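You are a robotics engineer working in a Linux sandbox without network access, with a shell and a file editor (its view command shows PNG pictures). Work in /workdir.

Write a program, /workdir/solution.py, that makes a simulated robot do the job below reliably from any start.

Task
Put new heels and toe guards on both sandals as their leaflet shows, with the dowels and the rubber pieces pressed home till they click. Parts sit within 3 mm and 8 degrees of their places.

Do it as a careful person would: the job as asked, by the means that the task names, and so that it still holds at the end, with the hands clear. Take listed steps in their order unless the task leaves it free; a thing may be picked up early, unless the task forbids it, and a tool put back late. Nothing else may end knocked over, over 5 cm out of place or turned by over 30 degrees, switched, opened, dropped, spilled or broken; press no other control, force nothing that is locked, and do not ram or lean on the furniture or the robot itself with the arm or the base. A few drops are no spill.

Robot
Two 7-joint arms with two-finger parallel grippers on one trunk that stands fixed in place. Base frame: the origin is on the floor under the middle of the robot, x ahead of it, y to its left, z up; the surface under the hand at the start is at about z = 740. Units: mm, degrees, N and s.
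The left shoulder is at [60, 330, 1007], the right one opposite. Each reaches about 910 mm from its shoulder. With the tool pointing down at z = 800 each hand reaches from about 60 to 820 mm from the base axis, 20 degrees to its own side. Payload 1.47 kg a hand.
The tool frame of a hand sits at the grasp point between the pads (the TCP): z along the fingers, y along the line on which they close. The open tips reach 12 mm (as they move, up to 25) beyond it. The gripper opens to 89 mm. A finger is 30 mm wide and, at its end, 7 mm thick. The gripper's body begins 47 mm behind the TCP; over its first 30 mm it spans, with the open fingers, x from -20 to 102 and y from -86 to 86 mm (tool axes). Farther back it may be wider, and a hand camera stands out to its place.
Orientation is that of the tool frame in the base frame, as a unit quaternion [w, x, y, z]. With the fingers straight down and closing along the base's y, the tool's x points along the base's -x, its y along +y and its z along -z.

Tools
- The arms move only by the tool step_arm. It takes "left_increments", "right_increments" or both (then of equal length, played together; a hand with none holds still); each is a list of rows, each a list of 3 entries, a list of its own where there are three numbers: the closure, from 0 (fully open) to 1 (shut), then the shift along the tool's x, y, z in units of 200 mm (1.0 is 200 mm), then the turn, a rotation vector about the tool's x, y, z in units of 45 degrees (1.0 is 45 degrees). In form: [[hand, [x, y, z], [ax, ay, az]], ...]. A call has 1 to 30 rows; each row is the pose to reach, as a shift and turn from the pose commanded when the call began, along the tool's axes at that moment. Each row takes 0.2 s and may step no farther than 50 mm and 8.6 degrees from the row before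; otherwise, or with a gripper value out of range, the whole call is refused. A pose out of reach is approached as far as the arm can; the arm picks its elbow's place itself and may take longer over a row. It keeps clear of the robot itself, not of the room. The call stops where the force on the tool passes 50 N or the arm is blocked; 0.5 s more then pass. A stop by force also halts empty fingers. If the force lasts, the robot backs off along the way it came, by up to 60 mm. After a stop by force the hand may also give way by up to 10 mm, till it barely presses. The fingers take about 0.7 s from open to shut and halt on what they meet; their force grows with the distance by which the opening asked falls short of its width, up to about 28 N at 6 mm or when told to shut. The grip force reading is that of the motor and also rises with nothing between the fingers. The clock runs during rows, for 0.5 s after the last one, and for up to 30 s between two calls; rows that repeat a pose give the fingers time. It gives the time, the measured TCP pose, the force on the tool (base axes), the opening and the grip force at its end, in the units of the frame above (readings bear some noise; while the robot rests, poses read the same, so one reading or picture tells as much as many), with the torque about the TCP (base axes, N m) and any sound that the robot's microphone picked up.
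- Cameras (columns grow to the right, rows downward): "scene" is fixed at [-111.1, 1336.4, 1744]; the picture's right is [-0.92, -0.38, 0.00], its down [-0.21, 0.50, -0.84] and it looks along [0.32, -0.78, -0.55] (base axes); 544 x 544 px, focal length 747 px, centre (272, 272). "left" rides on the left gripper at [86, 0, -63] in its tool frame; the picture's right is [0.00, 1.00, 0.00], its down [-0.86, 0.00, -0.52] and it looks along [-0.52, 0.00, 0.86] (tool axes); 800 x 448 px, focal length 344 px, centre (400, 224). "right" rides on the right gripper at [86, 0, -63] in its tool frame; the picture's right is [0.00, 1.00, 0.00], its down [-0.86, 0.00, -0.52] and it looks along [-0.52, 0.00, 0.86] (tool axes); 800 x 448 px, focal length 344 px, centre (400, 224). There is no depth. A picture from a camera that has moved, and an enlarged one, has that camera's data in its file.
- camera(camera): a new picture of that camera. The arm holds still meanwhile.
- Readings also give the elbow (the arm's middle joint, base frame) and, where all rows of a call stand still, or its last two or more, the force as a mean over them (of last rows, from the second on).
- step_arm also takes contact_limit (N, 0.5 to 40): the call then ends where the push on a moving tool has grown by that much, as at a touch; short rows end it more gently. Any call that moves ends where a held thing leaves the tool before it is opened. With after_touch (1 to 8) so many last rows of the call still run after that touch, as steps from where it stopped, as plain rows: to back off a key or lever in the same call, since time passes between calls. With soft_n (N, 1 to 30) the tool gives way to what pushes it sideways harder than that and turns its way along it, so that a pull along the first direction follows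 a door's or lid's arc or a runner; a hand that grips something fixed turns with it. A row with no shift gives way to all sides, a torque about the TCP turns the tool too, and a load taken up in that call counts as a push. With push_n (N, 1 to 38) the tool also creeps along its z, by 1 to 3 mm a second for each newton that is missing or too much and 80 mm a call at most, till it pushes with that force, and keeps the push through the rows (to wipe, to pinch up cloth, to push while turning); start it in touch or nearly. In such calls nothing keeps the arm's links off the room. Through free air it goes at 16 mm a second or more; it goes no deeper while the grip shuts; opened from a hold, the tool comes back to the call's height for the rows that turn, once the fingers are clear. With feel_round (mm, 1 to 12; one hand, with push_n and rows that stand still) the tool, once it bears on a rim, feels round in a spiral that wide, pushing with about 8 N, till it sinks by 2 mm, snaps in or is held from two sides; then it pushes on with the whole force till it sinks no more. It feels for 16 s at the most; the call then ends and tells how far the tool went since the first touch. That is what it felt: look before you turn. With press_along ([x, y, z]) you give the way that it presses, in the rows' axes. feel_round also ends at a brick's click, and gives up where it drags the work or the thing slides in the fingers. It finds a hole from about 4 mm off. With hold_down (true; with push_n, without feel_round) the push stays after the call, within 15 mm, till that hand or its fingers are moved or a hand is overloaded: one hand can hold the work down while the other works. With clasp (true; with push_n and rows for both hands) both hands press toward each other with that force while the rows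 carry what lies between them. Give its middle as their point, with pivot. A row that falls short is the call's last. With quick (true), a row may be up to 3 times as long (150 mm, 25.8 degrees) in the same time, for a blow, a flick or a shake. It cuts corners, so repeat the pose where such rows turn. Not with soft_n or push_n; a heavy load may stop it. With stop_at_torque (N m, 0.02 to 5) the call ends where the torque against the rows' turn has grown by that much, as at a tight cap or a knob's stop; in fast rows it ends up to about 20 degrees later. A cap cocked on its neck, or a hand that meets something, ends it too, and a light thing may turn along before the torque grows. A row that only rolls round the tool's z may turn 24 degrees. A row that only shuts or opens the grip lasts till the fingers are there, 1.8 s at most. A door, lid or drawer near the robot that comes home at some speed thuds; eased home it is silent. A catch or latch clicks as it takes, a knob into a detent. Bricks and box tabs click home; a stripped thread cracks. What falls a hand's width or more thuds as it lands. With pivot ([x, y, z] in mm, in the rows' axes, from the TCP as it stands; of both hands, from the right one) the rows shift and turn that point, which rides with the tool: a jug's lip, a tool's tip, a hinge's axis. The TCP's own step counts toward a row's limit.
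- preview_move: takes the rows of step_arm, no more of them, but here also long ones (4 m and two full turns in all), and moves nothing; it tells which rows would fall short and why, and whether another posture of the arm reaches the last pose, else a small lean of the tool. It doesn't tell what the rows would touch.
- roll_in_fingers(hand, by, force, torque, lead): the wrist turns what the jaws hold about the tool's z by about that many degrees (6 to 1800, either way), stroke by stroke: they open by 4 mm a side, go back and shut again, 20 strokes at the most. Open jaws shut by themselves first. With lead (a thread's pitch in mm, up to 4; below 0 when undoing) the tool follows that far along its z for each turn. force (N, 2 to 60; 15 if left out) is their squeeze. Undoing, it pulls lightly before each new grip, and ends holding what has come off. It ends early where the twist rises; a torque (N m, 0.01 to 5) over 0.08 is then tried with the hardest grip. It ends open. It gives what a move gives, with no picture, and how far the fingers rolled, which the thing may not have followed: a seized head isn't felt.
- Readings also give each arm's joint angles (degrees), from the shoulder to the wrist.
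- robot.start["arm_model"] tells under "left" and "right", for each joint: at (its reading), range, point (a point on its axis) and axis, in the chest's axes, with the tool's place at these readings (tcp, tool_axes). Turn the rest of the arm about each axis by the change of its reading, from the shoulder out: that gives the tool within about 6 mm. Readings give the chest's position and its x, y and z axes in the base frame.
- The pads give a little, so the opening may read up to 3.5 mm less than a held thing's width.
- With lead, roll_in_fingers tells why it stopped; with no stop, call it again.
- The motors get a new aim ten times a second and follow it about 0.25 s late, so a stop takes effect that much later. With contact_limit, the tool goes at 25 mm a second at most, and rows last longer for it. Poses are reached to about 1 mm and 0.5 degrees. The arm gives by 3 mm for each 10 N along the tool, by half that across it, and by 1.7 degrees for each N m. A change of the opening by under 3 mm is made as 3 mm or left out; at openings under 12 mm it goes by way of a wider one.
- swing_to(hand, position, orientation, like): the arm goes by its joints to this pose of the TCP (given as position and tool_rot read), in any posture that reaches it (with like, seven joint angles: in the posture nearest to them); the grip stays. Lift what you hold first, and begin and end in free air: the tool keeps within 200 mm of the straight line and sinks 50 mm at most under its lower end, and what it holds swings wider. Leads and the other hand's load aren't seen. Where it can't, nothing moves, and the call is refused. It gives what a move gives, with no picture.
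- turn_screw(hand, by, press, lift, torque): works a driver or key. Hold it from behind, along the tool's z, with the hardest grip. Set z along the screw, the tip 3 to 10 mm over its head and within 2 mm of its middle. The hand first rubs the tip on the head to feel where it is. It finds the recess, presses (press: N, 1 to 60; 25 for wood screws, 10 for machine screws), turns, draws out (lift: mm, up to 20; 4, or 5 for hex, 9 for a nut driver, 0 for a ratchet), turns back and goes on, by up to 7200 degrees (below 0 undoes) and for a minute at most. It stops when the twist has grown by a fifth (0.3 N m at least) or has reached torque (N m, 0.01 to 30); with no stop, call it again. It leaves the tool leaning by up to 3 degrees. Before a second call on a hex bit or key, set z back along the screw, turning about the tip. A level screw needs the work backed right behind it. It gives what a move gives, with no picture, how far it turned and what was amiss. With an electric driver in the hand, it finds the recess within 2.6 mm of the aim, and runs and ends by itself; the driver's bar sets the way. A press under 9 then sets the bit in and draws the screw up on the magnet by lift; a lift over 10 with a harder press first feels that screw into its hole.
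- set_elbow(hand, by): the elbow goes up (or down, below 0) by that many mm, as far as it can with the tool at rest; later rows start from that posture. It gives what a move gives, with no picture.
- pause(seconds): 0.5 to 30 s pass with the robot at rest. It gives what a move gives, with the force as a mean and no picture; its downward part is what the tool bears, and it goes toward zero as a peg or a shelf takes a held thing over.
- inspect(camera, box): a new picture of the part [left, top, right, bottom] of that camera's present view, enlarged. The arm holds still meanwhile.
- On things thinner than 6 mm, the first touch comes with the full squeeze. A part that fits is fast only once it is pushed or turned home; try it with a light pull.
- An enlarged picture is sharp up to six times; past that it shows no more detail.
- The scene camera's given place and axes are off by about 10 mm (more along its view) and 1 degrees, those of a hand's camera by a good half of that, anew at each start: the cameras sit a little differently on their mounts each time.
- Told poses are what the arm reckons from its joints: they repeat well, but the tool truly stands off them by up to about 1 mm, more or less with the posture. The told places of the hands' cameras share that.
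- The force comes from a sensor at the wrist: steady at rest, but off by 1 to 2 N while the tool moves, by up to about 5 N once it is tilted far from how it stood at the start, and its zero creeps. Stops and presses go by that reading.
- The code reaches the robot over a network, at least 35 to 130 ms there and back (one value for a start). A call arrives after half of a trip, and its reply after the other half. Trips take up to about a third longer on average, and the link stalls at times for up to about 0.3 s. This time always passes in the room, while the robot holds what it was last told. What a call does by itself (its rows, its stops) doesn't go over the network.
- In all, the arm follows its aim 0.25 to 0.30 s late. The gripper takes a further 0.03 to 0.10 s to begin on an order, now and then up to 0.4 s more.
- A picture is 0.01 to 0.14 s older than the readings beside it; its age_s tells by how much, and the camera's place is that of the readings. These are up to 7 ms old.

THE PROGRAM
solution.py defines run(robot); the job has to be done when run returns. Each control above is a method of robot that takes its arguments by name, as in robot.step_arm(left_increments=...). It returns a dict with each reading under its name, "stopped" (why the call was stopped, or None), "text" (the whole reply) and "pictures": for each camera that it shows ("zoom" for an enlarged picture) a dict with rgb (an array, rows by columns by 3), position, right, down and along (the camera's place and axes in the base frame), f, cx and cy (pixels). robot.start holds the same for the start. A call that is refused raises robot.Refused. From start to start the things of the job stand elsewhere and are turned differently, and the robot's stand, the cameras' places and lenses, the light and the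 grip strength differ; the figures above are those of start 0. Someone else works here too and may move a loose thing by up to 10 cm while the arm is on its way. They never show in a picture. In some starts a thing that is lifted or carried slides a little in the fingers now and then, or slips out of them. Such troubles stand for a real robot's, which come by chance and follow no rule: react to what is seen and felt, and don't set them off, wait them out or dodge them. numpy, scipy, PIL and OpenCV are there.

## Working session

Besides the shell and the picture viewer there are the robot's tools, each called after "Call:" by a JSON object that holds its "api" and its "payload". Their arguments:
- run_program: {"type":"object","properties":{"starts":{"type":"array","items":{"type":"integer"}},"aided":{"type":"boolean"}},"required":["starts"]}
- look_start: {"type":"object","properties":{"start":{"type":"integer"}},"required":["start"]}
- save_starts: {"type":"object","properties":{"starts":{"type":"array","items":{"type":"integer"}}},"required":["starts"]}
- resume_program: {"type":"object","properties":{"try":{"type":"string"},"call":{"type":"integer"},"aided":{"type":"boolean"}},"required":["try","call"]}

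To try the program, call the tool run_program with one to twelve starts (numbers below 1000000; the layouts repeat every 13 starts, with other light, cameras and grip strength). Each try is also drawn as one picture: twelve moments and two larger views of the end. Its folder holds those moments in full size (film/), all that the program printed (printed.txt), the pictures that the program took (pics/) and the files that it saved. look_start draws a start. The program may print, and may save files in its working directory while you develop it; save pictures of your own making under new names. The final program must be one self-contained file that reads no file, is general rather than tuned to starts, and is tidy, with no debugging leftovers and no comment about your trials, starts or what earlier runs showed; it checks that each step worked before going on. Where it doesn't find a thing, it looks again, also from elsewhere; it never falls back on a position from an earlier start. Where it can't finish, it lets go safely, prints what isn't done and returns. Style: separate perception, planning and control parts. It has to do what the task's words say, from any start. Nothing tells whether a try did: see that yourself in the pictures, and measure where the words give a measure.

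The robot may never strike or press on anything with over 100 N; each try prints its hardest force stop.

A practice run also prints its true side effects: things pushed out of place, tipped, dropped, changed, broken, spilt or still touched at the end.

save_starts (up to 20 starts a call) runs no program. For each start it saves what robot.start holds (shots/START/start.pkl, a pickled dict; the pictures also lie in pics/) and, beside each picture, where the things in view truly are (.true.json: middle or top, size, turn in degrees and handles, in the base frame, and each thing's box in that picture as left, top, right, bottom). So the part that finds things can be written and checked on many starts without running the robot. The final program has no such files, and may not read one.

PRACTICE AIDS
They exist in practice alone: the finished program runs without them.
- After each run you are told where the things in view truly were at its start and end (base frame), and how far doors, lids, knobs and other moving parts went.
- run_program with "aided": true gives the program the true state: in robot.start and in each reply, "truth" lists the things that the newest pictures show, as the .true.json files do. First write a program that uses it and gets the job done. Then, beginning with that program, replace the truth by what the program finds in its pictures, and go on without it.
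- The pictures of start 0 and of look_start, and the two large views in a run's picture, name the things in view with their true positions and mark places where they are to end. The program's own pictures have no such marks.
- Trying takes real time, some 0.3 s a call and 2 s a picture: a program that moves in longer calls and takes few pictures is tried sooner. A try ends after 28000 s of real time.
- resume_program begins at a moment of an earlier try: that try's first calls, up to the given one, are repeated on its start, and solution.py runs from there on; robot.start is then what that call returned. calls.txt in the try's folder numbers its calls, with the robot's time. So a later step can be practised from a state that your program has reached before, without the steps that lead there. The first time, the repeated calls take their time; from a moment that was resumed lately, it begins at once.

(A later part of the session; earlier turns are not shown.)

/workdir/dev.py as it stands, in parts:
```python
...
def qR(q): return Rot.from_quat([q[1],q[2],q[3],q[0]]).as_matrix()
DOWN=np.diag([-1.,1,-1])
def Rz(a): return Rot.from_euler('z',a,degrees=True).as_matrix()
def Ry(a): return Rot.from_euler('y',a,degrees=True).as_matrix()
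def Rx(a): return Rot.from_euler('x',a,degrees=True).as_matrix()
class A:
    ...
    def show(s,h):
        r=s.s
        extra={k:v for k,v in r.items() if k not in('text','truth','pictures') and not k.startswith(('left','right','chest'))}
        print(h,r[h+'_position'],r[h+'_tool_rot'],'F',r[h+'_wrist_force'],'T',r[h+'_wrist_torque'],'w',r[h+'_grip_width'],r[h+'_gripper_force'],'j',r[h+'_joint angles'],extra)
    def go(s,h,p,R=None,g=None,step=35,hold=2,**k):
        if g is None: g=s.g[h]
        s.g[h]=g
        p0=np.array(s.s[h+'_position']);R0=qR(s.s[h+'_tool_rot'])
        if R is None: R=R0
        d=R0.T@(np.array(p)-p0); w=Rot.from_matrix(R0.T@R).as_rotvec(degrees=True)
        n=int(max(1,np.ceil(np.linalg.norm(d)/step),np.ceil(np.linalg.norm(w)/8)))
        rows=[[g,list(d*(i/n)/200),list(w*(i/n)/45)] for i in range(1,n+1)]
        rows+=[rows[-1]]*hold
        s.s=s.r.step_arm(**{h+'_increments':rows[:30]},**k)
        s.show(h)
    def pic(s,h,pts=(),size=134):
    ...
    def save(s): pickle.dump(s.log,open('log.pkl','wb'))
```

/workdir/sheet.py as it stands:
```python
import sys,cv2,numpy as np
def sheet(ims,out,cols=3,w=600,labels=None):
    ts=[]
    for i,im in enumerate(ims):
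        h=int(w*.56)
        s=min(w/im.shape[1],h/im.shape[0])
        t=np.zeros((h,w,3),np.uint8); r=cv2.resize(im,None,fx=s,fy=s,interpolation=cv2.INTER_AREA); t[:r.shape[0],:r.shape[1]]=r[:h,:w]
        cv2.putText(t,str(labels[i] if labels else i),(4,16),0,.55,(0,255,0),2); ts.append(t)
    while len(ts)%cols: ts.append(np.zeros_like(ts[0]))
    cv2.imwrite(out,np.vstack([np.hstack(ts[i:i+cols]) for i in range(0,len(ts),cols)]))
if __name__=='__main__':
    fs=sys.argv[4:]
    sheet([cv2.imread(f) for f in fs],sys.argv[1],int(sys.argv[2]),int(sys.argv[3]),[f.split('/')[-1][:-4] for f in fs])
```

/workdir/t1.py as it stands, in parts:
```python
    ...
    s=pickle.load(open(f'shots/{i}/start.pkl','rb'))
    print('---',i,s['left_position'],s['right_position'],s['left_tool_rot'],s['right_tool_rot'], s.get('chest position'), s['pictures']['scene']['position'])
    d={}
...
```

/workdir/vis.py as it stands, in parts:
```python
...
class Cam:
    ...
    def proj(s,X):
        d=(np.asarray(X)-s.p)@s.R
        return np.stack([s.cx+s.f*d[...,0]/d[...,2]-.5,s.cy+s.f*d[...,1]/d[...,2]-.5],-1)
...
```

```bash
cd /workdir; grep -v -E '^(right_|chest|left_|clock|left joints)' runs/004_start0/printed.txt | sed 's/ j \[[^]]*\]//' | cut -c1-330 | head -32; python3 sheet.py pics/s.png 3 560 runs/004_start0/pics/*zoom.png $(ls runs/004_start0/pics/*right.png | tail -2) $(ls runs/004_start0/pics/*left.png | sed -n 3,4p)
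```

```text
right [399.3, -329.9, 1049.6] [0.001, 0.0, 1.0, 0.0] F [-0.2, -0.3, 0.1] T [0.04, -0.02, 0.0] w 88.8 0.0 {'stopped': None, 'clock': 2.2}
left [299.7, 150.5, 900.4] [-0.001, 0.0, 1.0, -0.002] F [-0.2, -0.2, -0.1] T [0.02, -0.04, 0.0] w 0.0 22.3 {'stopped': None, 'clock': 4.6}
left [300.9, 150.0, 779.9] [0.002, 0.0, 1.0, 0.002] F [0.1, 0.0, 0.2] T [-0.01, 0.01, 0.0] w 0.0 23.1 {'stopped': None, 'clock': 6.4}
left [300.3, 149.9, 764.5] [0.002, 0.0, 1.0, 0.002] F [0.6, 1.0, 0.8] T [-0.05, 0.04, -0.02] w 0.0 23.4 {'stopped': "stopped in row 11 (left hand): the force on the tool changed by as much as was asked; the commanded pose now lies on the row's line, as far along as the tool got", 'clock': 9.1, 'stopped in row 11 (left hand)': "t
stopped in row 11 (left hand): the force on the tool changed by as much as was asked; the commanded pose now lies on the row's line, as far along as the tool got
left [299.5, 150.7, 860.3] [-0.003, 0.0, 1.0, 0.0] F [0.3, 0.0, -0.8] T [0.0, 0.05, -0.01] w 30.0 0.1 {'stopped': None, 'clock': 10.8}
left [287.7, 83.7, 859.6] [-0.001, 0.0, 1.0, -0.004] F [-0.2, 0.1, -0.3] T [-0.02, -0.03, -0.01] w 30.0 0.1 {'stopped': None, 'clock': 12.6}
left [286.4, 84.5, 806.5] [0.002, 0.0, 1.0, 0.0] F [-0.1, 0.1, -0.3] T [-0.03, -0.03, -0.01] w 30.0 0.1 {'stopped': None, 'clock': 15.9}
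left [287.2, 83.4, 805.8] [0.0, 0.0, 1.0, 0.004] F [0.3, -0.3, 0.3] T [-0.01, 0.0, -0.01] w 9.5 27.9 {'stopped': None, 'clock': 17.7}
left [287.1, 85.1, 919.7] [-0.001, 0.0, 1.0, -0.004] F [0.0, 0.1, -0.3] T [-0.03, 0.0, -0.01] w 9.5 27.5 {'stopped': None, 'clock': 19.8}
left [380.5, 61.0, 919.8] [0.001, -0.707, 0.707, 0.002] F [0.0, 0.4, -0.2] T [-0.06, -0.01, 0.0] w 9.5 27.3 {'stopped': None, 'clock': 23.2}
left [380.2, 61.9, 890.1] [0.001, -0.707, 0.707, 0.001] F [0.0, 0.1, -0.1] T [-0.01, -0.02, 0.0] w 9.5 27.7 {'stopped': None, 'clock': 24.4}
left [380.3, 61.3, 880.6] [-0.001, -0.707, 0.707, -0.002] F [0.1, 0.0, -0.3] T [0.0, 0.01, -0.01] w 9.5 27.9 {'stopped': None, 'clock': 25.8}
left [380.3, 61.1, 874.1] [-0.001, -0.707, 0.707, -0.001] F [0.0, 0.3, -0.2] T [-0.04, -0.01, 0.01] w 9.5 27.4 {'stopped': "stopped in row 5 (left hand): the force on the tool changed by as much as was asked; the commanded pose now lies on the row's line, as far along as the tool got", 'clock': 27.4, 'stopped in row 5 (left hand
stopped in row 5 (left hand): the force on the tool changed by as much as was asked; the commanded pose now lies on the row's line, as far along as the tool got
left [380.4, 57.5, 860.0] [-0.004, -0.706, 0.708, -0.003] F [-6.5, 1.3, 19.1] T [0.1, 0.32, 0.0] w 9.5 28.4 {'stopped': None, 'clock': 31.5, 'heard': 'snap'}
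heard: snap
left [380.3, 56.8, 840.2] [-0.002, -0.706, 0.708, -0.002] F [-11.3, 3.3, 30.7] T [0.31, 0.4, 0.06] w 9.5 27.5 {'stopped': None, 'clock': 35.3}
left [380.1, 56.8, 840.6] [-0.002, -0.706, 0.708, -0.002] F [0.3, -0.2, 0.0] T [0.02, 0.04, 0.0] w 25.5 0.0 {'stopped': None, 'clock': 38.2}
left [380.5, 64.9, 934.6] [0.0, 0.709, -0.705, -0.001] F [0.1, 0.2, -0.1] T [-0.04, 0.01, 0.0] w 25.5 0.0 {'stopped': None, 'clock': 40.0}
left [399.9, 99.9, 1000.0] [0.001, 0.0, 1.0, 0.002] F [0.3, -0.1, -0.2] T [0.0, 0.03, -0.01] w 60.5 0.0 {'stopped': None, 'clock': 43.6}
right [399.7, -200.0, 1000.4] [-0.002, 0.708, 0.707, -0.002] F [-0.2, -0.1, 0.4] T [0.01, -0.03, 0.0] w 88.8 0.0 {'stopped': None, 'clock': 47.0}
right [400.3, -199.8, 1049.9] [-0.326, 0.627, 0.627, 0.328] F [-0.9, -0.8, 0.3] T [0.02, -0.08, -0.11] w 88.8 0.0 {'stopped': None, 'clock': 49.4}
right [399.9, -200.5, 1049.7] [0.001, 0.706, 0.708, 0.001] F [-0.4, -0.1, 0.4] T [0.0, -0.05, 0.0] w 88.8 0.1 {'stopped': None, 'clock': 52.0}
right [399.5, -199.9, 1050.2] [-0.182, 0.682, 0.684, 0.183] F [-0.4, -0.5, 0.4] T [0.04, -0.05, -0.03] w 88.8 0.1 {'stopped': None, 'clock': 53.8}
```

View /workdir/pics/s.png

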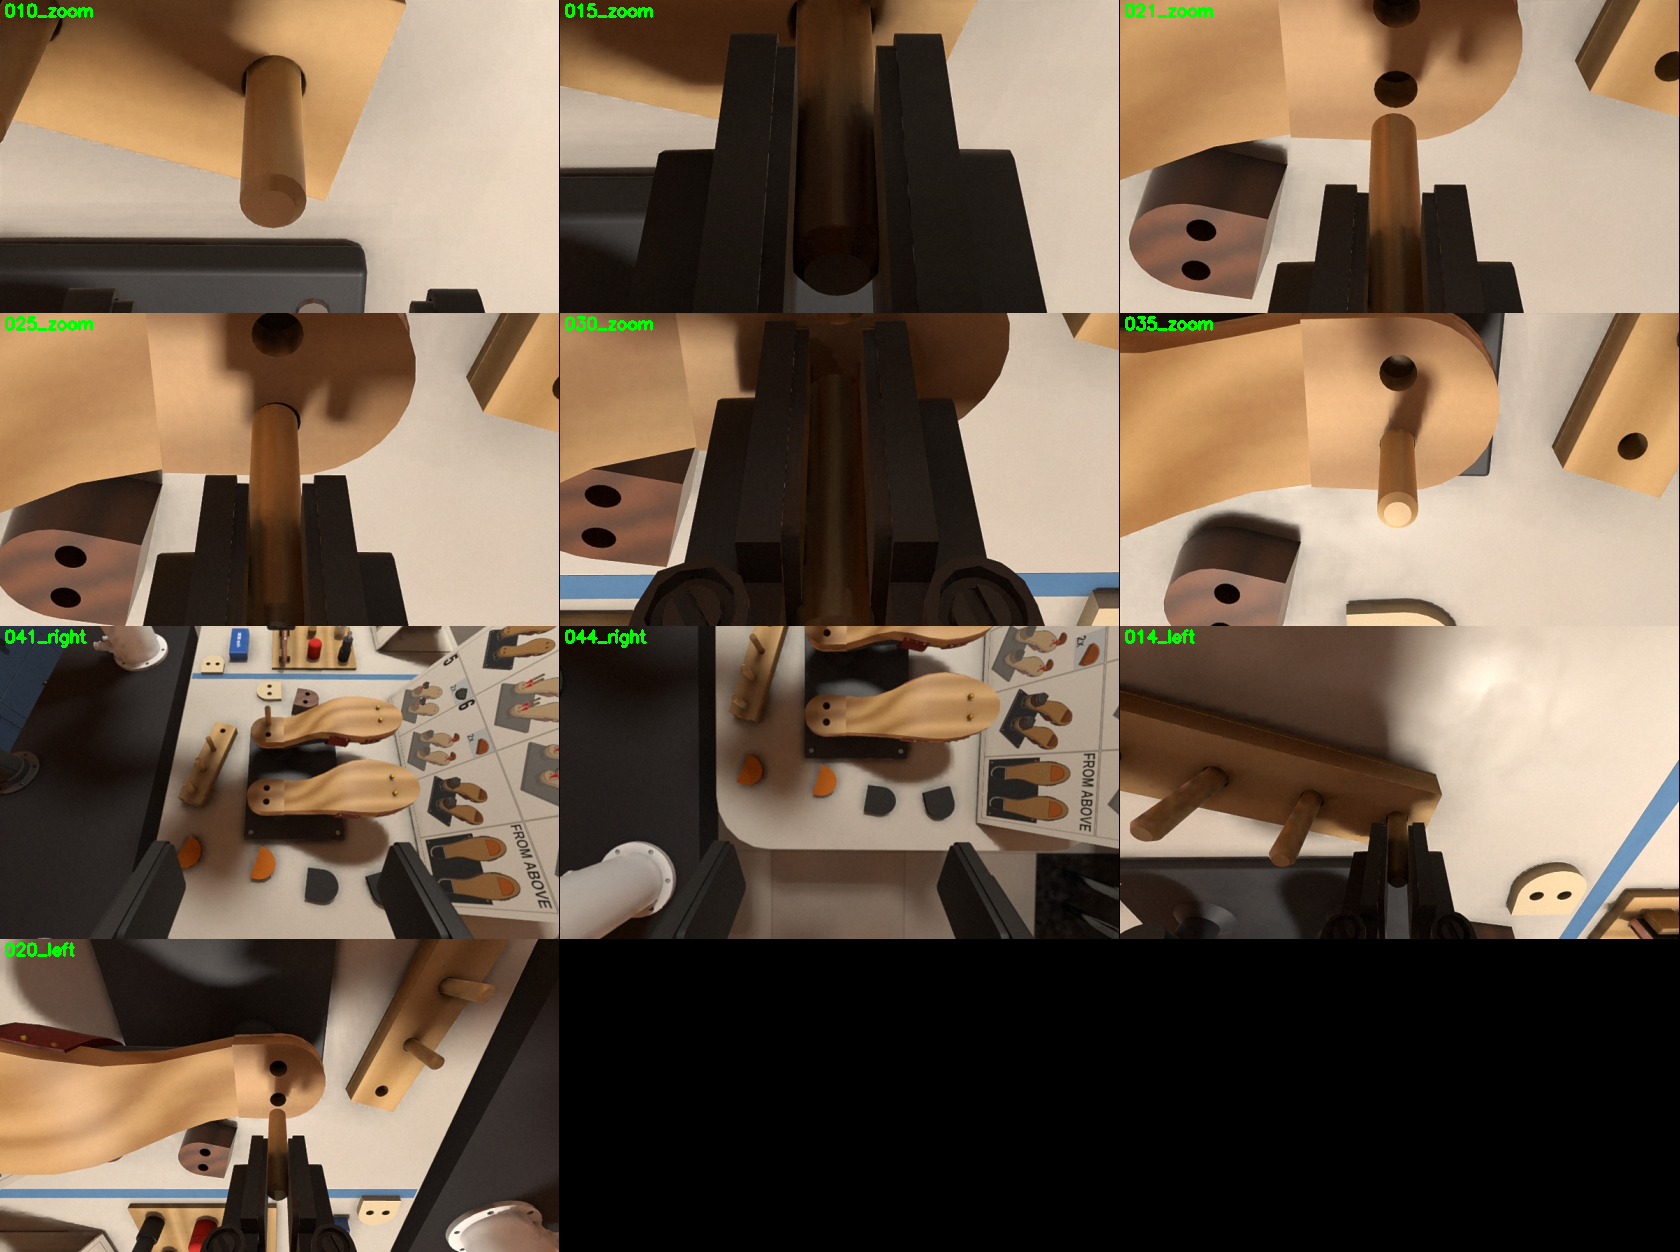

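```bash
cd /workdir; cat > dev2.py <<'E'
from dev import *
def G(w): return 1-w/88.8
class B(A):
    def __init__(s,robot):
        super().__init__(robot)
        s.c={h:(np.array(s.s[h+'_position']),qR(s.s[h+'_tool_rot'])) for h in('left','right')}
    def sync(s,h): s.c[h]=(np.array(s.s[h+'_position']),qR(s.s[h+'_tool_rot']))
    def go(s,h,p=None,R=None,g=None,step=35,hold=0,tag='',**k):
        if g is None: g=s.g[h]
        s.g[h]=g
        p0,R0=s.c[h]
        if R is None: R=R0
        if p is None: p=p0
        d=R0.T@(np.array(p)-p0); w=Rot.from_matrix(R0.T@R).as_rotvec(degrees=True)
        n=int(max(1,np.ceil(np.linalg.norm(d)/step),np.ceil(np.linalg.norm(w)/8)))
        rows=[[g,list(d*(i/n)/200),list(w*(i/n)/45)] for i in range(1,n+1)]
        rows+=[rows[-1]]*hold
        s.s=r=s.r.step_arm(**{h+'_increments':rows[:30]},**k)
        s.c[h]=(np.array(p,float),R)
        s.rep(h,tag)
    def rep(s,h,tag=''):
        r=s.s; p,R=s.c[h]
        ex=[l for l in r['text'].split('\n') if not l.startswith(('left','right','chest','clock'))]
        print(tag,r['clock'],r[h+'_position'],'e',(r[h+'_position']-p).round(1),Rot.from_matrix(qR(r[h+'_tool_rot'])@R.T).as_rotvec(degrees=True).round(1),'F',r[h+'_wrist_force'],'w',r[h+'_grip_width'],[e[:150] for e in ex])
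    def pause(s,h,t): s.s=s.r.pause(seconds=t); s.rep(h,'pause')
E
cat > solution.py <<'E'
import sys; sys.path.insert(0,'/workdir')
from dev2 import *
def run(robot):
    a=B(robot); L='left'
    a.go('right',[400,-330,1050],DOWN)
    a.go(L,[300,150,900],DOWN,G(30)); a.pause(L,1); a.pause(L,2)
    a.go(L,[287,84,860],DOWN); a.go(L,hold=2)
    for i in range(4): a.go(L,[287+.3*(i+1),84,860],tag='dx')
    for i in range(4): a.go(L,[288.2,84+.3*(i+1),860],tag='dy')
    a.go(L,[287,84,860])
    a.go(L,[287,84,806],step=10)
    a.go(L,g=1)
    a.go(L,[287,84,920])
    a.go(L,[380.25,61.4,920],Rz(90)@DOWN)
    a.go(L,[380.25,61.4,890])
    a.go(L,[380.25,61.4,880])
    for z in range(878,851,-2): a.go(L,[380.25,61.4,z],tag='down')
    a.go(L,[380.25,61.4,862])
    a.go(L,g=G(20))
    a.go(L,[380.25,61.4,920])
    a.go(L,[274,41,900],DOWN,G(30))
    a.go(L,[274,41,806],step=10)
    a.go(L,g=1)
    a.go(L,[274,41,920])
    a.go(L,[380.05,-58.4,920],Rz(90)@DOWN)
    a.go(L,[380.05,-58.4,880])
    a.go(L,hold=15,push_n=20,tag='push')
    a.pause(L,1)
    a.go(L,hold=2)
    a.go(L,g=G(20))
    a.go(L,[380.05,-58.4,920])
    a.go(L,[400,100,1000],DOWN,G(60))
    a.go('right',[400,-200,1000],Rz(-90)@DOWN)
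    a.go('right',[400,-150,1000],Rx(55)@Rz(-90)@Rz(180)@DOWN) if 0 else None
    a.go('right',[400,-150,1000],Rz(-180)@DOWN)
    a.go('right',[400,-150,1000],Rz(-270)@DOWN)
    a.go('right',[400,-170,1000],Rx(55)@Rz(-270)@DOWN)
    a.pic('right')
    a.go(L,[400,100,1000],Rz(90)@DOWN,G(60))
    a.go(L,[400,100,1000],Rz(180)@DOWN,G(60))
    a.go(L,[400,150,1000],Rz(270)@DOWN,G(60))
    a.pic('right')
    a.go(L,g=0)
    a.pic('right')
    a.save()
E
```

```text
(no output)
```

Call:
{"api": "run_program", "payload": {"starts": [0]}}

```text
start 0: the program ran to its end; ended at 88 s after 61 calls; force stops 0; side effects: none; picture: runs/005_start0/film.png
truly, at the start (base frame, mm): heel lift middle [288.0, 224.0, 744.0], turned -175.0 degrees; heel block middle [456.0, 162.0, 755.0], turned 76.0 degrees; heel lift middle [375.0, 205.0, 744.0], turned -89.0 degrees; heel block middle [554.0, 141.0, 755.0], turned -158.0 degrees; dowel middle [287.0, 84.0, 773.0], turned -107.0 degrees; dowel middle [274.0, 41.0, 773.0], turned -107.0 degrees; heel tip middle [467.0, -194.0, 745.0], turned 81.0 degrees; toe guard middle [254.0, -150.0, 745.0], turned -116.0 degrees; dowel middle [261.0, -3.0, 773.0], turned -107.0 degrees; dowel middle [248.0, -46.0, 773.0], turned -107.0 degrees; heel tip middle [565.0, -199.0, 745.0], turned 15.0 degrees; toe guard middle [377.0, -165.0, 745.0], turned -108.0 degrees; sandal leaflet middle [730.0, -22.0, 873.0], turned -91.0 degrees; dowel block middle [267.0, 19.0, 751.0], turned -107.0 degrees; phone middle [410.0, 350.0, 779.0], turned -90.0 degrees; foam cover middle [480.0, 315.0, 766.0], turned -90.0 degrees
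truly, at the end (base frame, mm): heel lift middle [288.0, 224.0, 744.0], turned -175.0 degrees; heel block middle [456.0, 162.0, 755.0], turned 76.0 degrees; heel lift middle [375.0, 205.0, 744.0], turned -89.0 degrees; heel block middle [554.0, 141.0, 755.0], turned -158.0 degrees; dowel middle [380.0, 62.0, 831.0], turned -16.0 degrees; dowel middle [380.0, -61.0, 831.0], turned -15.0 degrees; heel tip middle [467.0, -194.0, 745.0], turned 81.0 degrees; toe guard middle [254.0, -150.0, 745.0], turned -116.0 degrees; dowel middle [260.0, -2.0, 773.0], turned -107.0 degrees; dowel middle [248.0, -45.0, 773.0], turned -107.0 degrees; heel tip middle [565.0, -199.0, 745.0], turned 15.0 degrees; toe guard middle [377.0, -165.0, 745.0], turned -108.0 degrees; foam cover middle [480.0, 315.0, 766.0], turned -90.0 degrees; phone middle [410.0, 350.0, 779.0], turned -90.0 degrees; dowel block middle [267.0, 20.0, 751.0], turned -107.0 degrees; upper pole middle [550.0, 305.0, 781.0], turned -90.0 degrees
.3  0.2 -0.3] F [-2.9, 0.7, 11.4] w 9.5 []
down 36.9 [380.6, 60.8, 863.5] e [ 0.4 -0.6  7.5] [-0.2  0.2 -0.3] F [-3.8, 1.4, 14.4] w 9.5 []
down 37.7 [380.6, 59.9, 863.0] e [ 0.4 -1.5  9. ] [-0.3  0.2 -0.3] F [-4.9, 1.4, 17.2] w 9.5 []
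down 38.5 [380.7, 59.3, 861.3] e [ 0.4 -2.1  9.3] [-0.4  0.2 -0.3] F [-4.4, 0.6, 17.3] w 9.5 []
 39.3 [380.1, 60.8, 861.7] e [-0.1 -0.6 -0.3] [-0.4  0.1 -0.3] F [0.3, -3.8, -1.3] w 9.5 []
 40.8 [380.1, 61.1, 861.7] e [-0.1 -0.3 -0.3] [-0.4  0.1 -0.3] F [0.4, 0.0, -0.1] w 19.6 []
 41.8 [380.1, 61.8, 920.5] e [-0.1  0.4  0.5] [-0.2 -0.2 -0.1] F [0.0, 0.3, -0.1] w 19.6 []
 44.8 [273.7, 41.3, 899.5] e [-0.3  0.3 -0.5] [ 0.1 -0.1  0. ] F [0.3, 0.1, 0.0] w 29.7 []
 47.4 [274.6, 40.9, 806.1] e [ 0.6 -0.1  0.1] [0.1 0.  0.2] F [0.1, -0.3, 0.0] w 29.7 []
 48.7 [274.5, 41.0, 806.1] e [0.5 0.  0.1] [0.1 0.  0.1] F [0.1, -0.1, 0.1] w 9.5 []
 50.1 [274.0, 41.7, 919.9] e [ 0.   0.7 -0.1] [ 0.1 -0.1  0.1] F [0.8, -0.5, -0.3] w 9.5 []
 53.1 [380.1, -59.1, 920.6] e [ 0.1 -0.7  0.6] [ 0.1 -0.1 -0.2] F [0.1, -0.1, 0.1] w 9.5 []
 54.1 [379.4, -58.3, 880.1] e [-0.7  0.1  0.1] [ 0.1 -0.1 -0.3] F [0.2, 0.3, 0.1] w 9.5 []
push 57.9 [379.8, -62.4, 862.1] e [ -0.2  -4.  -17.9] [-0.5 -0.2 -0.3] F [-4.3, 1.7, 19.3] w 9.5 ['heard: snap']
pause 59.5 [379.8, -62.4, 862.1] e [ -0.2  -4.  -17.9] [-0.5 -0.2 -0.3] F [-4.3, 1.6, 19.5] w 9.5 []
 60.8 [379.8, -62.4, 862.1] e [ -0.2  -4.  -17.9] [-0.5 -0.2 -0.3] F [-4.4, 1.8, 19.6] w 9.5 []
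 62.6 [379.6, -62.2, 862.3] e [ -0.4  -3.8 -17.7] [-0.6 -0.1 -0.3] F [0.1, -0.2, 0.2] w 19.6 []
 63.6 [380.0, -58.3, 889.2] e [ -0.1   0.1 -30.8] [-0.1  0.1  0.2] F [0.4, -0.1, -0.1] w 19.6 []
 66.7 [400.1, 100.1, 969.8] e [  0.1   0.1 -30.2] [0. 0. 0.] F [0.1, -0.3, 0.4] w 59.6 []
 69.7 [399.7, -200.1, 999.8] e [-0.3 -0.1 -0.2] [ 0.1 -0.1 -0.4] F [-0.7, 0.3, 0.1] w 88.8 []
 72.7 [399.8, -149.8, 999.7] e [-0.2  0.2 -0.3] [-0.1  0.1 -0.1] F [-0.2, -0.2, 0.1] w 88.8 []
 75.7 [400.0, -149.6, 999.7] e [ 0.   0.4 -0.3] [ 0.2  0.  -0.1] F [-0.2, -0.2, 0.4] w 88.8 []
 77.7 [400.3, -169.9, 1000.2] e [0.3 0.1 0.2] [ 0.2 -0.1  0. ] F [-0.7, -0.4, 0.3] w 88.8 []
 80.8 [400.0, 100.2, 969.3] e [  0.    0.2 -30.7] [-0.2  0.  -0.1] F [0.2, 0.0, 0.0] w 59.6 []
 83.9 [400.2, 100.2, 969.6] e [  0.2   0.2 -30.4] [-0.1  0.   0.2] F [0.4, 0.0, -0.2] w 59.6 []
 86.9 [400.1, 150.4, 969.7] e [  0.1   0.4 -30.3] [ 0.2 -0.   0.2] F [0.3, -0.5, 0.2] w 59.6 []
 88.3 [400.1, 150.4, 969.7] e [  0.1   0.4 -30.3] [ 0.2 -0.   0. ] F [0.4, -0.1, 0.1] w 88.5 []
```

```bash
cd /workdir; head -32 runs/005_start0/printed.txt | cut -c1-200; python3 sheet.py pics/s.png 2 800 $(ls runs/005_start0/pics/*right.png | tail -3)
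```

```text
 2.0 [399.7, -329.7, 1049.8] e [-0.3  0.3 -0.2] [ 0.1 -0.1 -0.1] F [-0.1, -0.5, 0.1] w 88.8 []
 4.0 [300.0, 150.5, 900.1] e [0.  0.5 0.1] [0.2 0.2 0. ] F [-0.1, -0.2, 0.0] w 29.7 []
pause 5.6 [300.1, 150.5, 900.4] e [0.1 0.5 0.4] [0.1 0.1 0. ] F [-0.1, -0.4, 0.1] w 29.7 []
pause 8.2 [300.1, 150.5, 900.3] e [0.1 0.5 0.3] [0.1 0.1 0. ] F [0.1, 0.1, 0.1] w 29.7 []
 9.4 [286.8, 83.8, 860.1] e [-0.2 -0.2  0.1] [0.2 0.1 0. ] F [0.1, -0.1, 0.0] w 29.7 []
 10.6 [286.8, 83.8, 860.0] e [-0.2 -0.2  0. ] [0.1 0.1 0. ] F [0.0, -0.1, -0.4] w 29.7 []
dx 11.4 [286.8, 83.8, 860.1] e [-0.5 -0.2  0.1] [0.1 0.1 0. ] F [0.1, -0.2, -0.3] w 29.7 []
dx 12.2 [287.8, 84.5, 860.0] e [0.2 0.5 0. ] [0.1 0.1 0. ] F [0.0, 0.1, -0.2] w 29.7 []
dx 13.0 [287.7, 84.4, 860.0] e [-0.2  0.4  0. ] [0.1 0.1 0. ] F [-0.2, -0.1, -0.3] w 29.7 []
dx 13.8 [287.7, 84.4, 860.1] e [-0.5  0.4  0.1] [0.1 0.1 0. ] F [0.0, 0.1, -0.1] w 29.7 []
dy 14.7 [287.7, 84.4, 860.0] e [-0.5  0.1  0. ] [0.1 0.1 0. ] F [0.2, -0.1, -0.4] w 29.7 []
dy 15.5 [287.7, 84.4, 860.0] e [-0.5 -0.2  0. ] [0.1 0.1 0. ] F [0.1, 0.0, -0.2] w 29.7 []
dy 16.3 [287.7, 84.4, 860.0] e [-0.5 -0.5  0. ] [0.1 0.1 0. ] F [-0.3, -0.2, -0.2] w 29.7 []
dy 17.1 [288.6, 84.8, 860.1] e [ 0.4 -0.4  0.1] [0.1 0.1 0. ] F [0.1, -0.1, -0.2] w 29.7 []
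 17.9 [286.4, 83.7, 859.9] e [-0.6 -0.3 -0.1] [0.1 0.1 0. ] F [0.1, 0.1, -0.2] w 29.7 []
 19.8 [286.7, 83.9, 806.1] e [-0.3 -0.1  0.1] [0.2 0.1 0. ] F [-0.1, -0.4, -0.1] w 29.7 []
 21.0 [286.7, 84.0, 806.1] e [-0.3  0.   0.1] [0.1 0.1 0. ] F [0.0, -0.2, 0.0] w 9.5 []
 22.4 [285.9, 83.9, 919.9] e [-1.1 -0.1 -0.1] [0.2 0.1 0. ] F [-0.1, -0.2, -0.4] w 9.5 []
 25.4 [380.1, 61.0, 920.4] e [-0.1 -0.4  0.4] [-0.1  0.1 -0.2] F [-0.2, -0.2, -0.3] w 9.5 []
 26.2 [380.2, 61.3, 889.9] e [-0.1 -0.1 -0.1] [-0.1  0.1 -0.2] F [0.1, -0.1, -0.2] w 9.5 []
 27.1 [380.3, 61.2, 880.5] e [ 0.1 -0.2  0.5] [-0.1  0.1 -0.2] F [0.3, 0.0, -0.3] w 9.5 []
down 27.9 [380.2, 61.4, 877.9] e [-0.1  0.  -0.1] [-0.1  0.1 -0.2] F [-0.1, 0.1, -0.1] w 9.5 []
down 28.7 [380.2, 61.4, 875.8] e [-0.1  0.  -0.2] [-0.1  0.1 -0.2] F [-0.3, 0.1, -0.2] w 9.5 []
down 29.5 [380.3, 60.8, 874.8] e [ 0.1 -0.6  0.8] [-0.1  0.1 -0.2] F [0.2, -0.6, 0.7] w 9.5 []
down 30.4 [380.1, 60.7, 873.2] e [-0.1 -0.7  1.2] [-0.1  0.2 -0.2] F [-1.0, -0.6, 1.9] w 9.5 []
down 31.2 [380.1, 60.8, 871.6] e [-0.1 -0.6  1.6] [-0.2  0.2 -0.2] F [-0.6, 0.0, 4.3] w 9.5 []
down 32.0 [380.1, 60.7, 870.2] e [-0.1 -0.7  2.2] [-0.3  0.2 -0.2] F [-0.4, -1.2, 3.4] w 9.5 []
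down 32.8 [380.3, 60.4, 869.3] e [ 0.1 -1.   3.3] [-0.1  0.2 -0.2] F [-1.8, 0.9, 7.5] w 9.5 []
down 33.6 [380.2, 60.7, 868.8] e [-0.1 -0.7  4.8] [-0.2  0.2 -0.2] F [-2.1, 0.4, 9.3] w 9.5 []
down 34.4 [380.4, 60.8, 867.9] e [ 0.1 -0.6  5.9] [-0.2  0.2 -0.2] F [-2.7, 1.1, 11.9] w 9.5 []
down 35.2 [380.4, 60.9, 864.5] e [ 0.1 -0.5  4.5] [-0.3  0.2 -0.3] F [-2.3, -0.2, 8.1] w 9.5 ['heard: snap']
down 36.0 [380.5, 60.9, 863.7] e [ 0.2 -0.5  5.7] [-0.3  0.2 -0.3] F [-2.9, 0.7, 11.4] w 9.5 []
```

View /workdir/pics/s.png

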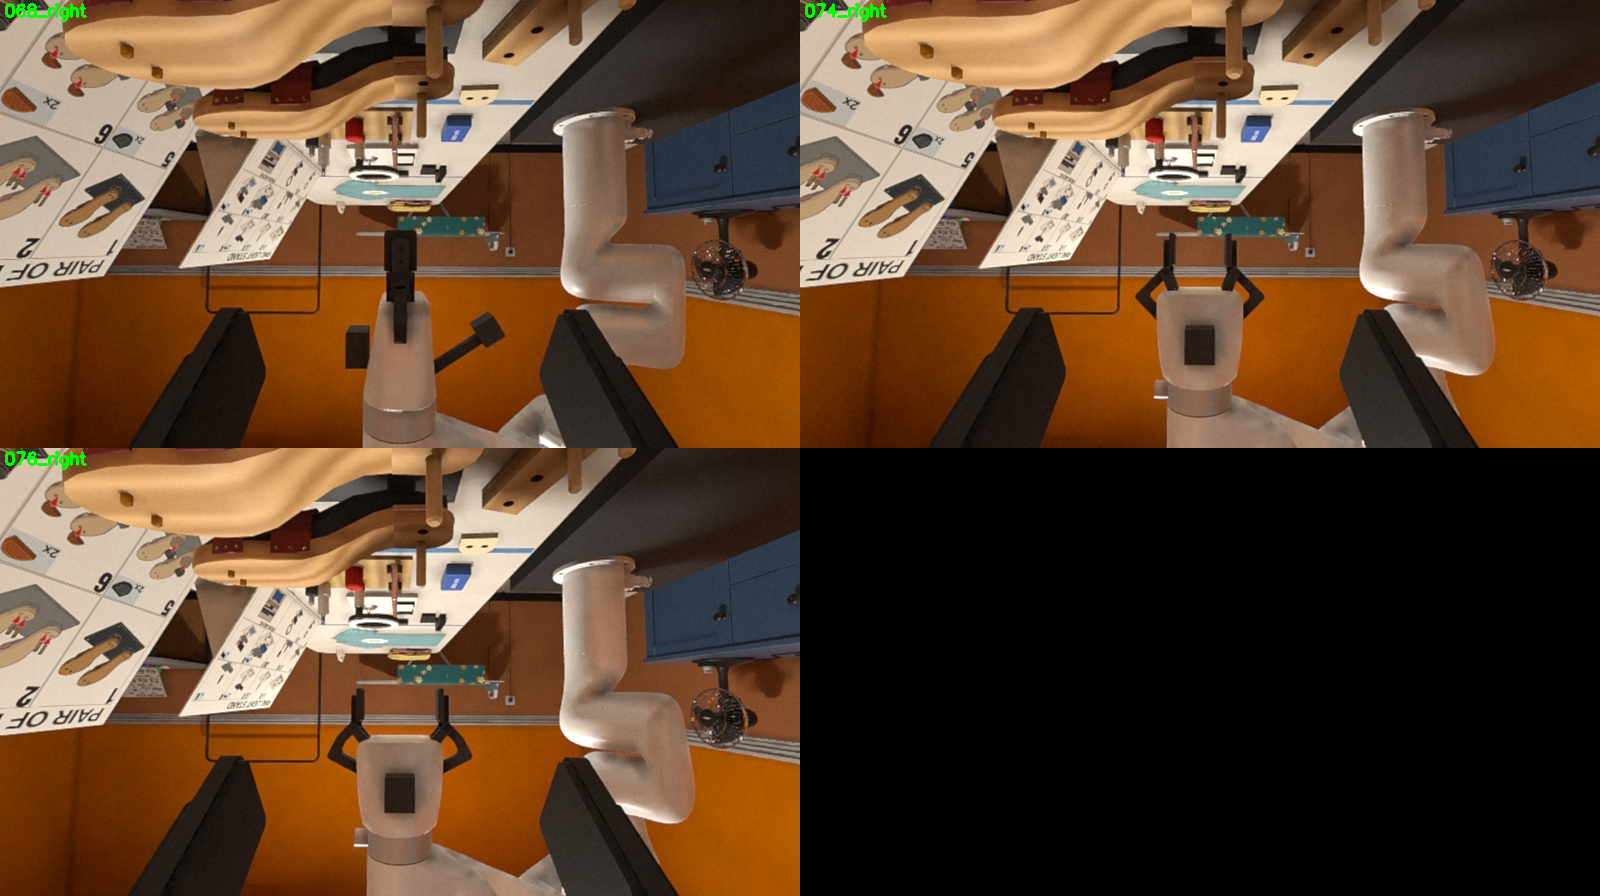

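```bash
cd /workdir; cat runs/005_start0/calls.txt | sed -n 44,52p; cat > solution.py <<'E'
import sys; sys.path.insert(0,'/workdir')
from dev2 import *
def tr(r):
    for t in r['truth']:
        if t['name']=='dowel' and t['centre'][2]>800: print('   ',t)
def run(robot):
    a=B(robot); L='left'
    a.go(L,[380,-58,930],g=G(60))
    r=robot.camera(camera=L); tr(r)
    a.go(L,[380,-20,930],DOWN,g=G(89))
    a.pic(L,[[380,-58,840],[380,61,840]],160)
    tr(robot.camera(camera=L))
    a.go(L,[380,-58,920],Rz(90)@DOWN,g=1)
    a.go(L,[380,-62,890])
    for z in range(886,868,-3): a.go(L,[380,-62,z],tag='down')
    a.go(L,[380,-58,920])
    a.go(L,[380,-20,930],DOWN,g=G(89))
    a.pic(L,[[380,-58,840]],160)
    tr(robot.camera(camera=L))
    a.save()
E
```

```text
44 54.1 s step_arm
45 57.9 s step_arm
46 59.5 s pause
47 60.8 s step_arm
48 62.6 s step_arm
49 63.6 s step_arm
50 66.7 s step_arm
51 69.7 s step_arm
52 72.7 s step_arm
```

Call:
{"api": "resume_program", "payload": {"try": "005_start0", "call": 48, "aided": true}}

```text
start 0: the program crashed; ended at 64 s after 3 calls; force stops 0; side effects: none; picture: runs/006_start0/film.png
truly, at the start (base frame, mm): heel lift middle [288.0, 224.0, 744.0], turned -175.0 degrees; heel block middle [456.0, 162.0, 755.0], turned 76.0 degrees; heel lift middle [375.0, 205.0, 744.0], turned -89.0 degrees; heel block middle [554.0, 141.0, 755.0], turned -158.0 degrees; dowel middle [287.0, 84.0, 773.0], turned -107.0 degrees; dowel middle [274.0, 41.0, 773.0], turned -107.0 degrees; heel tip middle [467.0, -194.0, 745.0], turned 81.0 degrees; toe guard middle [254.0, -150.0, 745.0], turned -116.0 degrees; dowel middle [261.0, -3.0, 773.0], turned -107.0 degrees; dowel middle [248.0, -46.0, 773.0], turned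 -107.0 degrees; heel tip middle [565.0, -199.0, 745.0], turned 15.0 degrees; toe guard middle [377.0, -165.0, 745.0], turned -108.0 degrees; sandal leaflet middle [730.0, -22.0, 873.0], turned -91.0 degrees; dowel block middle [267.0, 19.0, 751.0], turned -107.0 degrees; phone middle [410.0, 350.0, 779.0], turned -90.0 degrees; foam cover middle [480.0, 315.0, 766.0], turned -90.0 degrees
truly, at the end (base frame, mm): heel lift middle [288.0, 224.0, 744.0], turned -175.0 degrees; heel block middle [456.0, 162.0, 755.0], turned 76.0 degrees; heel lift middle [375.0, 205.0, 744.0], turned -89.0 degrees; heel block middle [554.0, 141.0, 755.0], turned -158.0 degrees; dowel middle [380.0, 62.0, 831.0], turned -16.0 degrees; dowel middle [380.0, -61.0, 831.0], turned -15.0 degrees; heel tip middle [467.0, -194.0, 745.0], turned 81.0 degrees; toe guard middle [254.0, -150.0, 745.0], turned -116.0 degrees; dowel middle [260.0, -2.0, 773.0], turned -107.0 degrees; dowel middle [248.0, -45.0, 773.0], turned -107.0 degrees; heel tip middle [565.0, -199.0, 745.0], turned 15.0 degrees; toe guard middle [377.0, -165.0, 745.0], turned -108.0 degrees; dowel block middle [267.0, 20.0, 751.0], turned -107.0 degrees; sandal leaflet middle [730.0, -22.0, 873.0], turned -91.0 degrees; foam cover middle [480.0, 315.0, 766.0], turned -90.0 degrees; upper pole middle [550.0, 305.0, 781.0], turned -90.0 degrees
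 63.6 [380.1, -54.4, 917.8] e [  0.1   3.6 -12.2] [0.5 0.2 0.5] F [0.7, 0.3, 0.0] w 59.6 []
    {'name': 'dowel', 'centre': [380.0, 62.0, 831.0], 'size': [10.0, 10.0, 56.0], 'yaw': -16.0, 'tilt': 2, 'foot_top_z': [803.0, 859.0]}
    {'name': 'dowel', 'centre': [380.0, -61.0, 831.0], 'size': [10.0, 10.0, 56.0], 'yaw': -15.0, 'tilt': 4, 'foot_top_z': [802.0, 859.0]}
Traceback (most recent call last):
  File "solution.py", line 10, in run
    a.go(L,[380,-20,930],DOWN,g=G(89))
    ~~~~^^^^^^^^^^^^^^^^^^^^^^^^^^^^^^
  File "/workdir/dev2.py", line 18, in go
    s.s=r=s.r.step_arm(**{h+'_increments':rows[:30]},**k)
          ~~~~~~~~~~~~^^^^^^^^^^^^^^^^^^^^^^^^^^^^^^^^^^^
Refused: -0.0022522522522523403 is not a number from 0 to 1
```

```bash
cd /workdir; cat > solution.py <<'E'
import sys; sys.path.insert(0,'/workdir')
from dev2 import *
def tr(r):
    for t in r['truth']:
        if t['name']=='dowel' and t['centre'][2]>800: print('   ',t)
def run(robot):
    a=B(robot); L='left'
    a.go(L,[380,-58,930],g=G(60)); a.sync(L)
    a.go(L,[380,-58.4,930],DOWN,g=G(30))
    tr(robot.camera(camera=L))
    a.go(L,[380,-58.4,862],step=10)
    a.go(L,g=1)
    tr(robot.camera(camera=L))
    a.go(L,g=G(30))
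    a.go(L,[380,-58.4,930])
    tr(robot.camera(camera=L))
    a.go(L,[380,-58.4,862],step=10)
    a.go(L,g=1)
    for z in range(864,872,2): a.go(L,[380,-58.4,z],tag='pull')
    a.go(L,[380,-58.4,862])
    for y in (-57,-55,-53): a.go(L,[380,y,862],tag='side')
    tr(robot.camera(camera=L))
    a.go(L,g=G(30))
    a.go(L,[380,-58.4,930])
    tr(robot.camera(camera=L))
    a.save()
E
```

```text
(no output)
```

Call:
{"api": "resume_program", "payload": {"try": "005_start0", "call": 48, "aided": true}}

```text
start 0: the program ran to its end; ended at 86 s after 23 calls; force stops 0; side effects: none; picture: runs/007_start0/film.png
truly, at the start (base frame, mm): heel lift middle [288.0, 224.0, 744.0], turned -175.0 degrees; heel block middle [456.0, 162.0, 755.0], turned 76.0 degrees; heel lift middle [375.0, 205.0, 744.0], turned -89.0 degrees; heel block middle [554.0, 141.0, 755.0], turned -158.0 degrees; dowel middle [287.0, 84.0, 773.0], turned -107.0 degrees; dowel middle [274.0, 41.0, 773.0], turned -107.0 degrees; heel tip middle [467.0, -194.0, 745.0], turned 81.0 degrees; toe guard middle [254.0, -150.0, 745.0], turned -116.0 degrees; dowel middle [261.0, -3.0, 773.0], turned -107.0 degrees; dowel middle [248.0, -46.0, 773.0], turned -107.0 degrees; heel tip middle [565.0, -199.0, 745.0], turned 15.0 degrees; toe guard middle [377.0, -165.0, 745.0], turned -108.0 degrees; sandal leaflet middle [730.0, -22.0, 873.0], turned -91.0 degrees; dowel block middle [267.0, 19.0, 751.0], turned -107.0 degrees; phone middle [410.0, 350.0, 779.0], turned -90.0 degrees; foam cover middle [480.0, 315.0, 766.0], turned -90.0 degrees
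truly, at the end (base frame, mm): heel lift middle [288.0, 224.0, 744.0], turned -175.0 degrees; heel block middle [456.0, 162.0, 755.0], turned 76.0 degrees; heel lift middle [375.0, 205.0, 744.0], turned -89.0 degrees; heel block middle [554.0, 141.0, 755.0], turned -158.0 degrees; dowel middle [380.0, 62.0, 831.0], turned -16.0 degrees; dowel middle [380.0, -58.0, 836.0], turned -16.0 degrees; heel tip middle [467.0, -194.0, 745.0], turned 81.0 degrees; toe guard middle [254.0, -150.0, 745.0], turned -116.0 degrees; dowel middle [260.0, -2.0, 773.0], turned -107.0 degrees; dowel middle [248.0, -45.0, 773.0], turned -107.0 degrees; heel tip middle [565.0, -199.0, 745.0], turned 15.0 degrees; toe guard middle [377.0, -165.0, 745.0], turned -108.0 degrees; dowel block middle [267.0, 20.0, 751.0], turned -107.0 degrees; sandal leaflet middle [730.0, -22.0, 873.0], turned -91.0 degrees; foam cover middle [480.0, 315.0, 766.0], turned -90.0 degrees; upper pole middle [550.0, 305.0, 781.0], turned -90.0 degrees
 0.8 -0.4  0.1] [-0.1  0.   0. ] F [0.5, -1.6, -0.1] w 9.5 []
    {'name': 'dowel', 'centre': [380.0, 62.0, 831.0], 'size': [10.0, 10.0, 56.0], 'yaw': -16.0, 'tilt': 2, 'foot_top_z': [803.0, 859.0]}
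    {'name': 'dowel', 'centre': [380.0, -59.0, 831.0], 'size': [10.0, 10.0, 56.0], 'yaw': -15.0, 'tilt': 1, 'foot_top_z': [803.0, 859.0]}
 71.1 [380.8, -58.1, 861.6] e [ 0.8  0.3 -0.4] [-0.1  0.   0. ] F [0.1, 0.1, 0.2] w 29.7 []
 72.3 [380.2, -59.0, 930.1] e [ 0.2 -0.6  0.1] [-0.2 -0.1  0. ] F [0.2, 0.0, 0.2] w 29.7 []
    {'name': 'dowel', 'centre': [380.0, 62.0, 831.0], 'size': [10.0, 10.0, 56.0], 'yaw': -16.0, 'tilt': 2, 'foot_top_z': [803.0, 859.0]}
    {'name': 'dowel', 'centre': [380.0, -59.0, 831.0], 'size': [10.0, 10.0, 56.0], 'yaw': -15.0, 'tilt': 1, 'foot_top_z': [803.0, 859.0]}
 74.6 [380.3, -58.6, 861.2] e [ 0.3 -0.2 -0.8] [-0.1  0.   0. ] F [0.4, -0.3, 0.0] w 29.7 []
 75.6 [380.2, -58.8, 861.3] e [ 0.2 -0.4 -0.7] [-0.2  0.   0. ] F [0.1, -0.6, 0.0] w 9.5 []
pull 76.4 [380.2, -58.8, 861.3] e [ 0.2 -0.4 -2.7] [-0.2  0.   0. ] F [1.4, -1.9, -4.9] w 9.5 []
pull 77.2 [380.0, -58.8, 861.6] e [ 0.  -0.4 -4.4] [-0.2 -0.1  0. ] F [1.8, -2.4, -8.1] w 9.5 []
pull 78.1 [380.2, -58.9, 863.7] e [ 0.2 -0.5 -4.3] [-0.2 -0.1  0. ] F [2.1, -2.6, -7.9] w 9.5 []
pull 79.7 [379.9, -59.0, 870.1] e [-0.1 -0.6  0.1] [-0.3 -0.1  0. ] F [0.1, -1.2, 2.2] w 9.5 ['heard: pop']
 80.5 [380.3, -59.4, 865.7] e [ 0.3 -1.   3.7] [-0.3  0.   0. ] F [-1.5, 1.0, 9.8] w 9.5 []
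side 81.3 [380.3, -59.1, 865.6] e [ 0.3 -2.1  3.6] [-0.5  0.  -0.1] F [-1.6, -1.1, 8.3] w 9.5 []
side 82.2 [380.1, -58.6, 865.9] e [ 0.1 -3.6  3.9] [-0.7 -0.2 -0.1] F [-0.8, -3.1, 7.6] w 9.5 []
side 83.0 [380.2, -57.8, 865.6] e [ 0.2 -4.8  3.6] [-1.1 -0.3 -0.2] F [-0.2, -6.2, 5.7] w 9.5 []
    {'name': 'dowel', 'centre': [380.0, 62.0, 831.0], 'size': [10.0, 10.0, 56.0], 'yaw': -16.0, 'tilt': 2, 'foot_top_z': [803.0, 859.0]}
    {'name': 'dowel', 'centre': [380.0, -58.0, 836.0], 'size': [10.0, 10.0, 56.0], 'yaw': -16.0, 'tilt': 2, 'foot_top_z': [807.0, 864.0]}
 85.3 [380.2, -58.3, 866.9] e [ 0.2 -5.3  4.9] [-0.1 -0.3 -0.1] F [0.5, -0.3, 0.0] w 29.7 []
 86.3 [380.0, -58.4, 928.8] e [ 0.   0.  -1.2] [ 0.1 -0.2 -0.2] F [0.0, -0.1, -0.4] w 29.7 []
    {'name': 'dowel', 'centre': [380.0, 62.0, 831.0], 'size': [10.0, 10.0, 56.0], 'yaw': -16.0, 'tilt': 2, 'foot_top_z': [803.0, 859.0]}
    {'name': 'dowel', 'centre': [380.0, -58.0, 836.0], 'size': [10.0, 10.0, 56.0], 'yaw': -16.0, 'tilt': 2, 'foot_top_z': [807.0, 864.0]}
```

```bash
cd /workdir; cat > t5.py <<'E'
from vis import *
from dev import qR
log=pickle.load(open('runs/005_start0/log.pkl','rb'))
outs=[]
for k,ax in ((0,0),(1,1),(2,1)):
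    h,s,p=log[k]; cam=Cam(p); P=np.array(s['left_position']);R=qR(s['left_tool_rot'])
    a,z=np.meshgrid(np.arange(-120,120,.5),np.arange(-200,40,.5))
    L=np.zeros(a.shape+(3,));L[...,ax]=a;L[...,2]=z
    uv=cam.proj(P+L@R.T).astype(np.float32)
    im=cv2.remap(p['rgb'],uv[...,0],uv[...,1],cv2.INTER_CUBIC)
    im=(255*(im/255.)**.6).astype(np.uint8)
    for v in range(-120,120,20):
        cv2.line(im,(2*(v+120),0),(2*(v+120),479),(0,255,0) if v==0 else (90,160,255),1); cv2.putText(im,str(v),(2*(v+120)+1,12),0,.35,(255,255,255))
    for v in range(-200,40,20):
        cv2.line(im,(0,2*(v+200)),(479,2*(v+200)),(0,255,0) if v==0 else (90,160,255),1); cv2.putText(im,str(v),(0,2*(v+200)-1),0,.35,(255,255,255))
    outs.append(im)
cv2.imwrite('pics/s.png',np.hstack(outs)[...,::-1])
E
python3 t5.py
cat > solution.py <<'E'
import sys; sys.path.insert(0,'/workdir')
from dev2 import *
def run(robot):
    a=B(robot); L='left'; R='right'
    a.go(L,[343,330,1100],DOWN)
    for p,th,pit in (([400,-10,950],0,0),([380,-10,930],-90,0),([380,-10,930],-180,0),([380,-10,930],-270,0),([400,-10,960],-180,20),([470,-10,960],0,30),([350,-10,960],0,-15)):
        a.go(R,p,Rz(th)@Ry(pit)@DOWN) if not(th==0 and pit==30) else (a.go(R,p,Rz(-90)@DOWN),a.go(R,p,Ry(pit)@DOWN))
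        a.pic(R)
    # pins
    for p,th in (([555,-70,920],0),([555,-70,920],-90),([555,-70,920],-180),([555,-70,920],-270)):
        a.go(R,p,Rz(th)@DOWN); a.pic(R,[[554,-70,858]],200)
    a.go(R,[500,-70,1000],Rz(-135)@DOWN)
    a.go(R,[560,-70,1000],Ry(30)@DOWN); a.pic(R)
    # side of the sandal
    a.go(R,[480,-300,950],Rz(-135)@DOWN)
    a.go(R,[480,-330,900],Rz(-270)@DOWN)
    a.go(R,[480,-300,880],Rx(45)@Rz(-270)@DOWN); a.pic(R,[[400,-70,815],[530,-70,840]],300)
    a.go(R,[480,-300,950],Rz(-135)@DOWN)
    for X in ([467,-194,750],[377,-165,750]):
        a.go(R,[X[0]+42,X[1]-20,900],Ry(30)@DOWN); a.pic(R,[X],230)
    a.go(R,[400,-330,1000],DOWN)
    for X in ([456,162,770],[375,205,748]):
        a.go(L,[X[0]+42,X[1]+10,900],Ry(30)@DOWN); a.pic(L,[X],260)
    a.go(L,[310,19,920],Ry(30)@DOWN); a.pic(L,[[267,19,780]],400)
    a.save()
E
```

```text
(no output)
```

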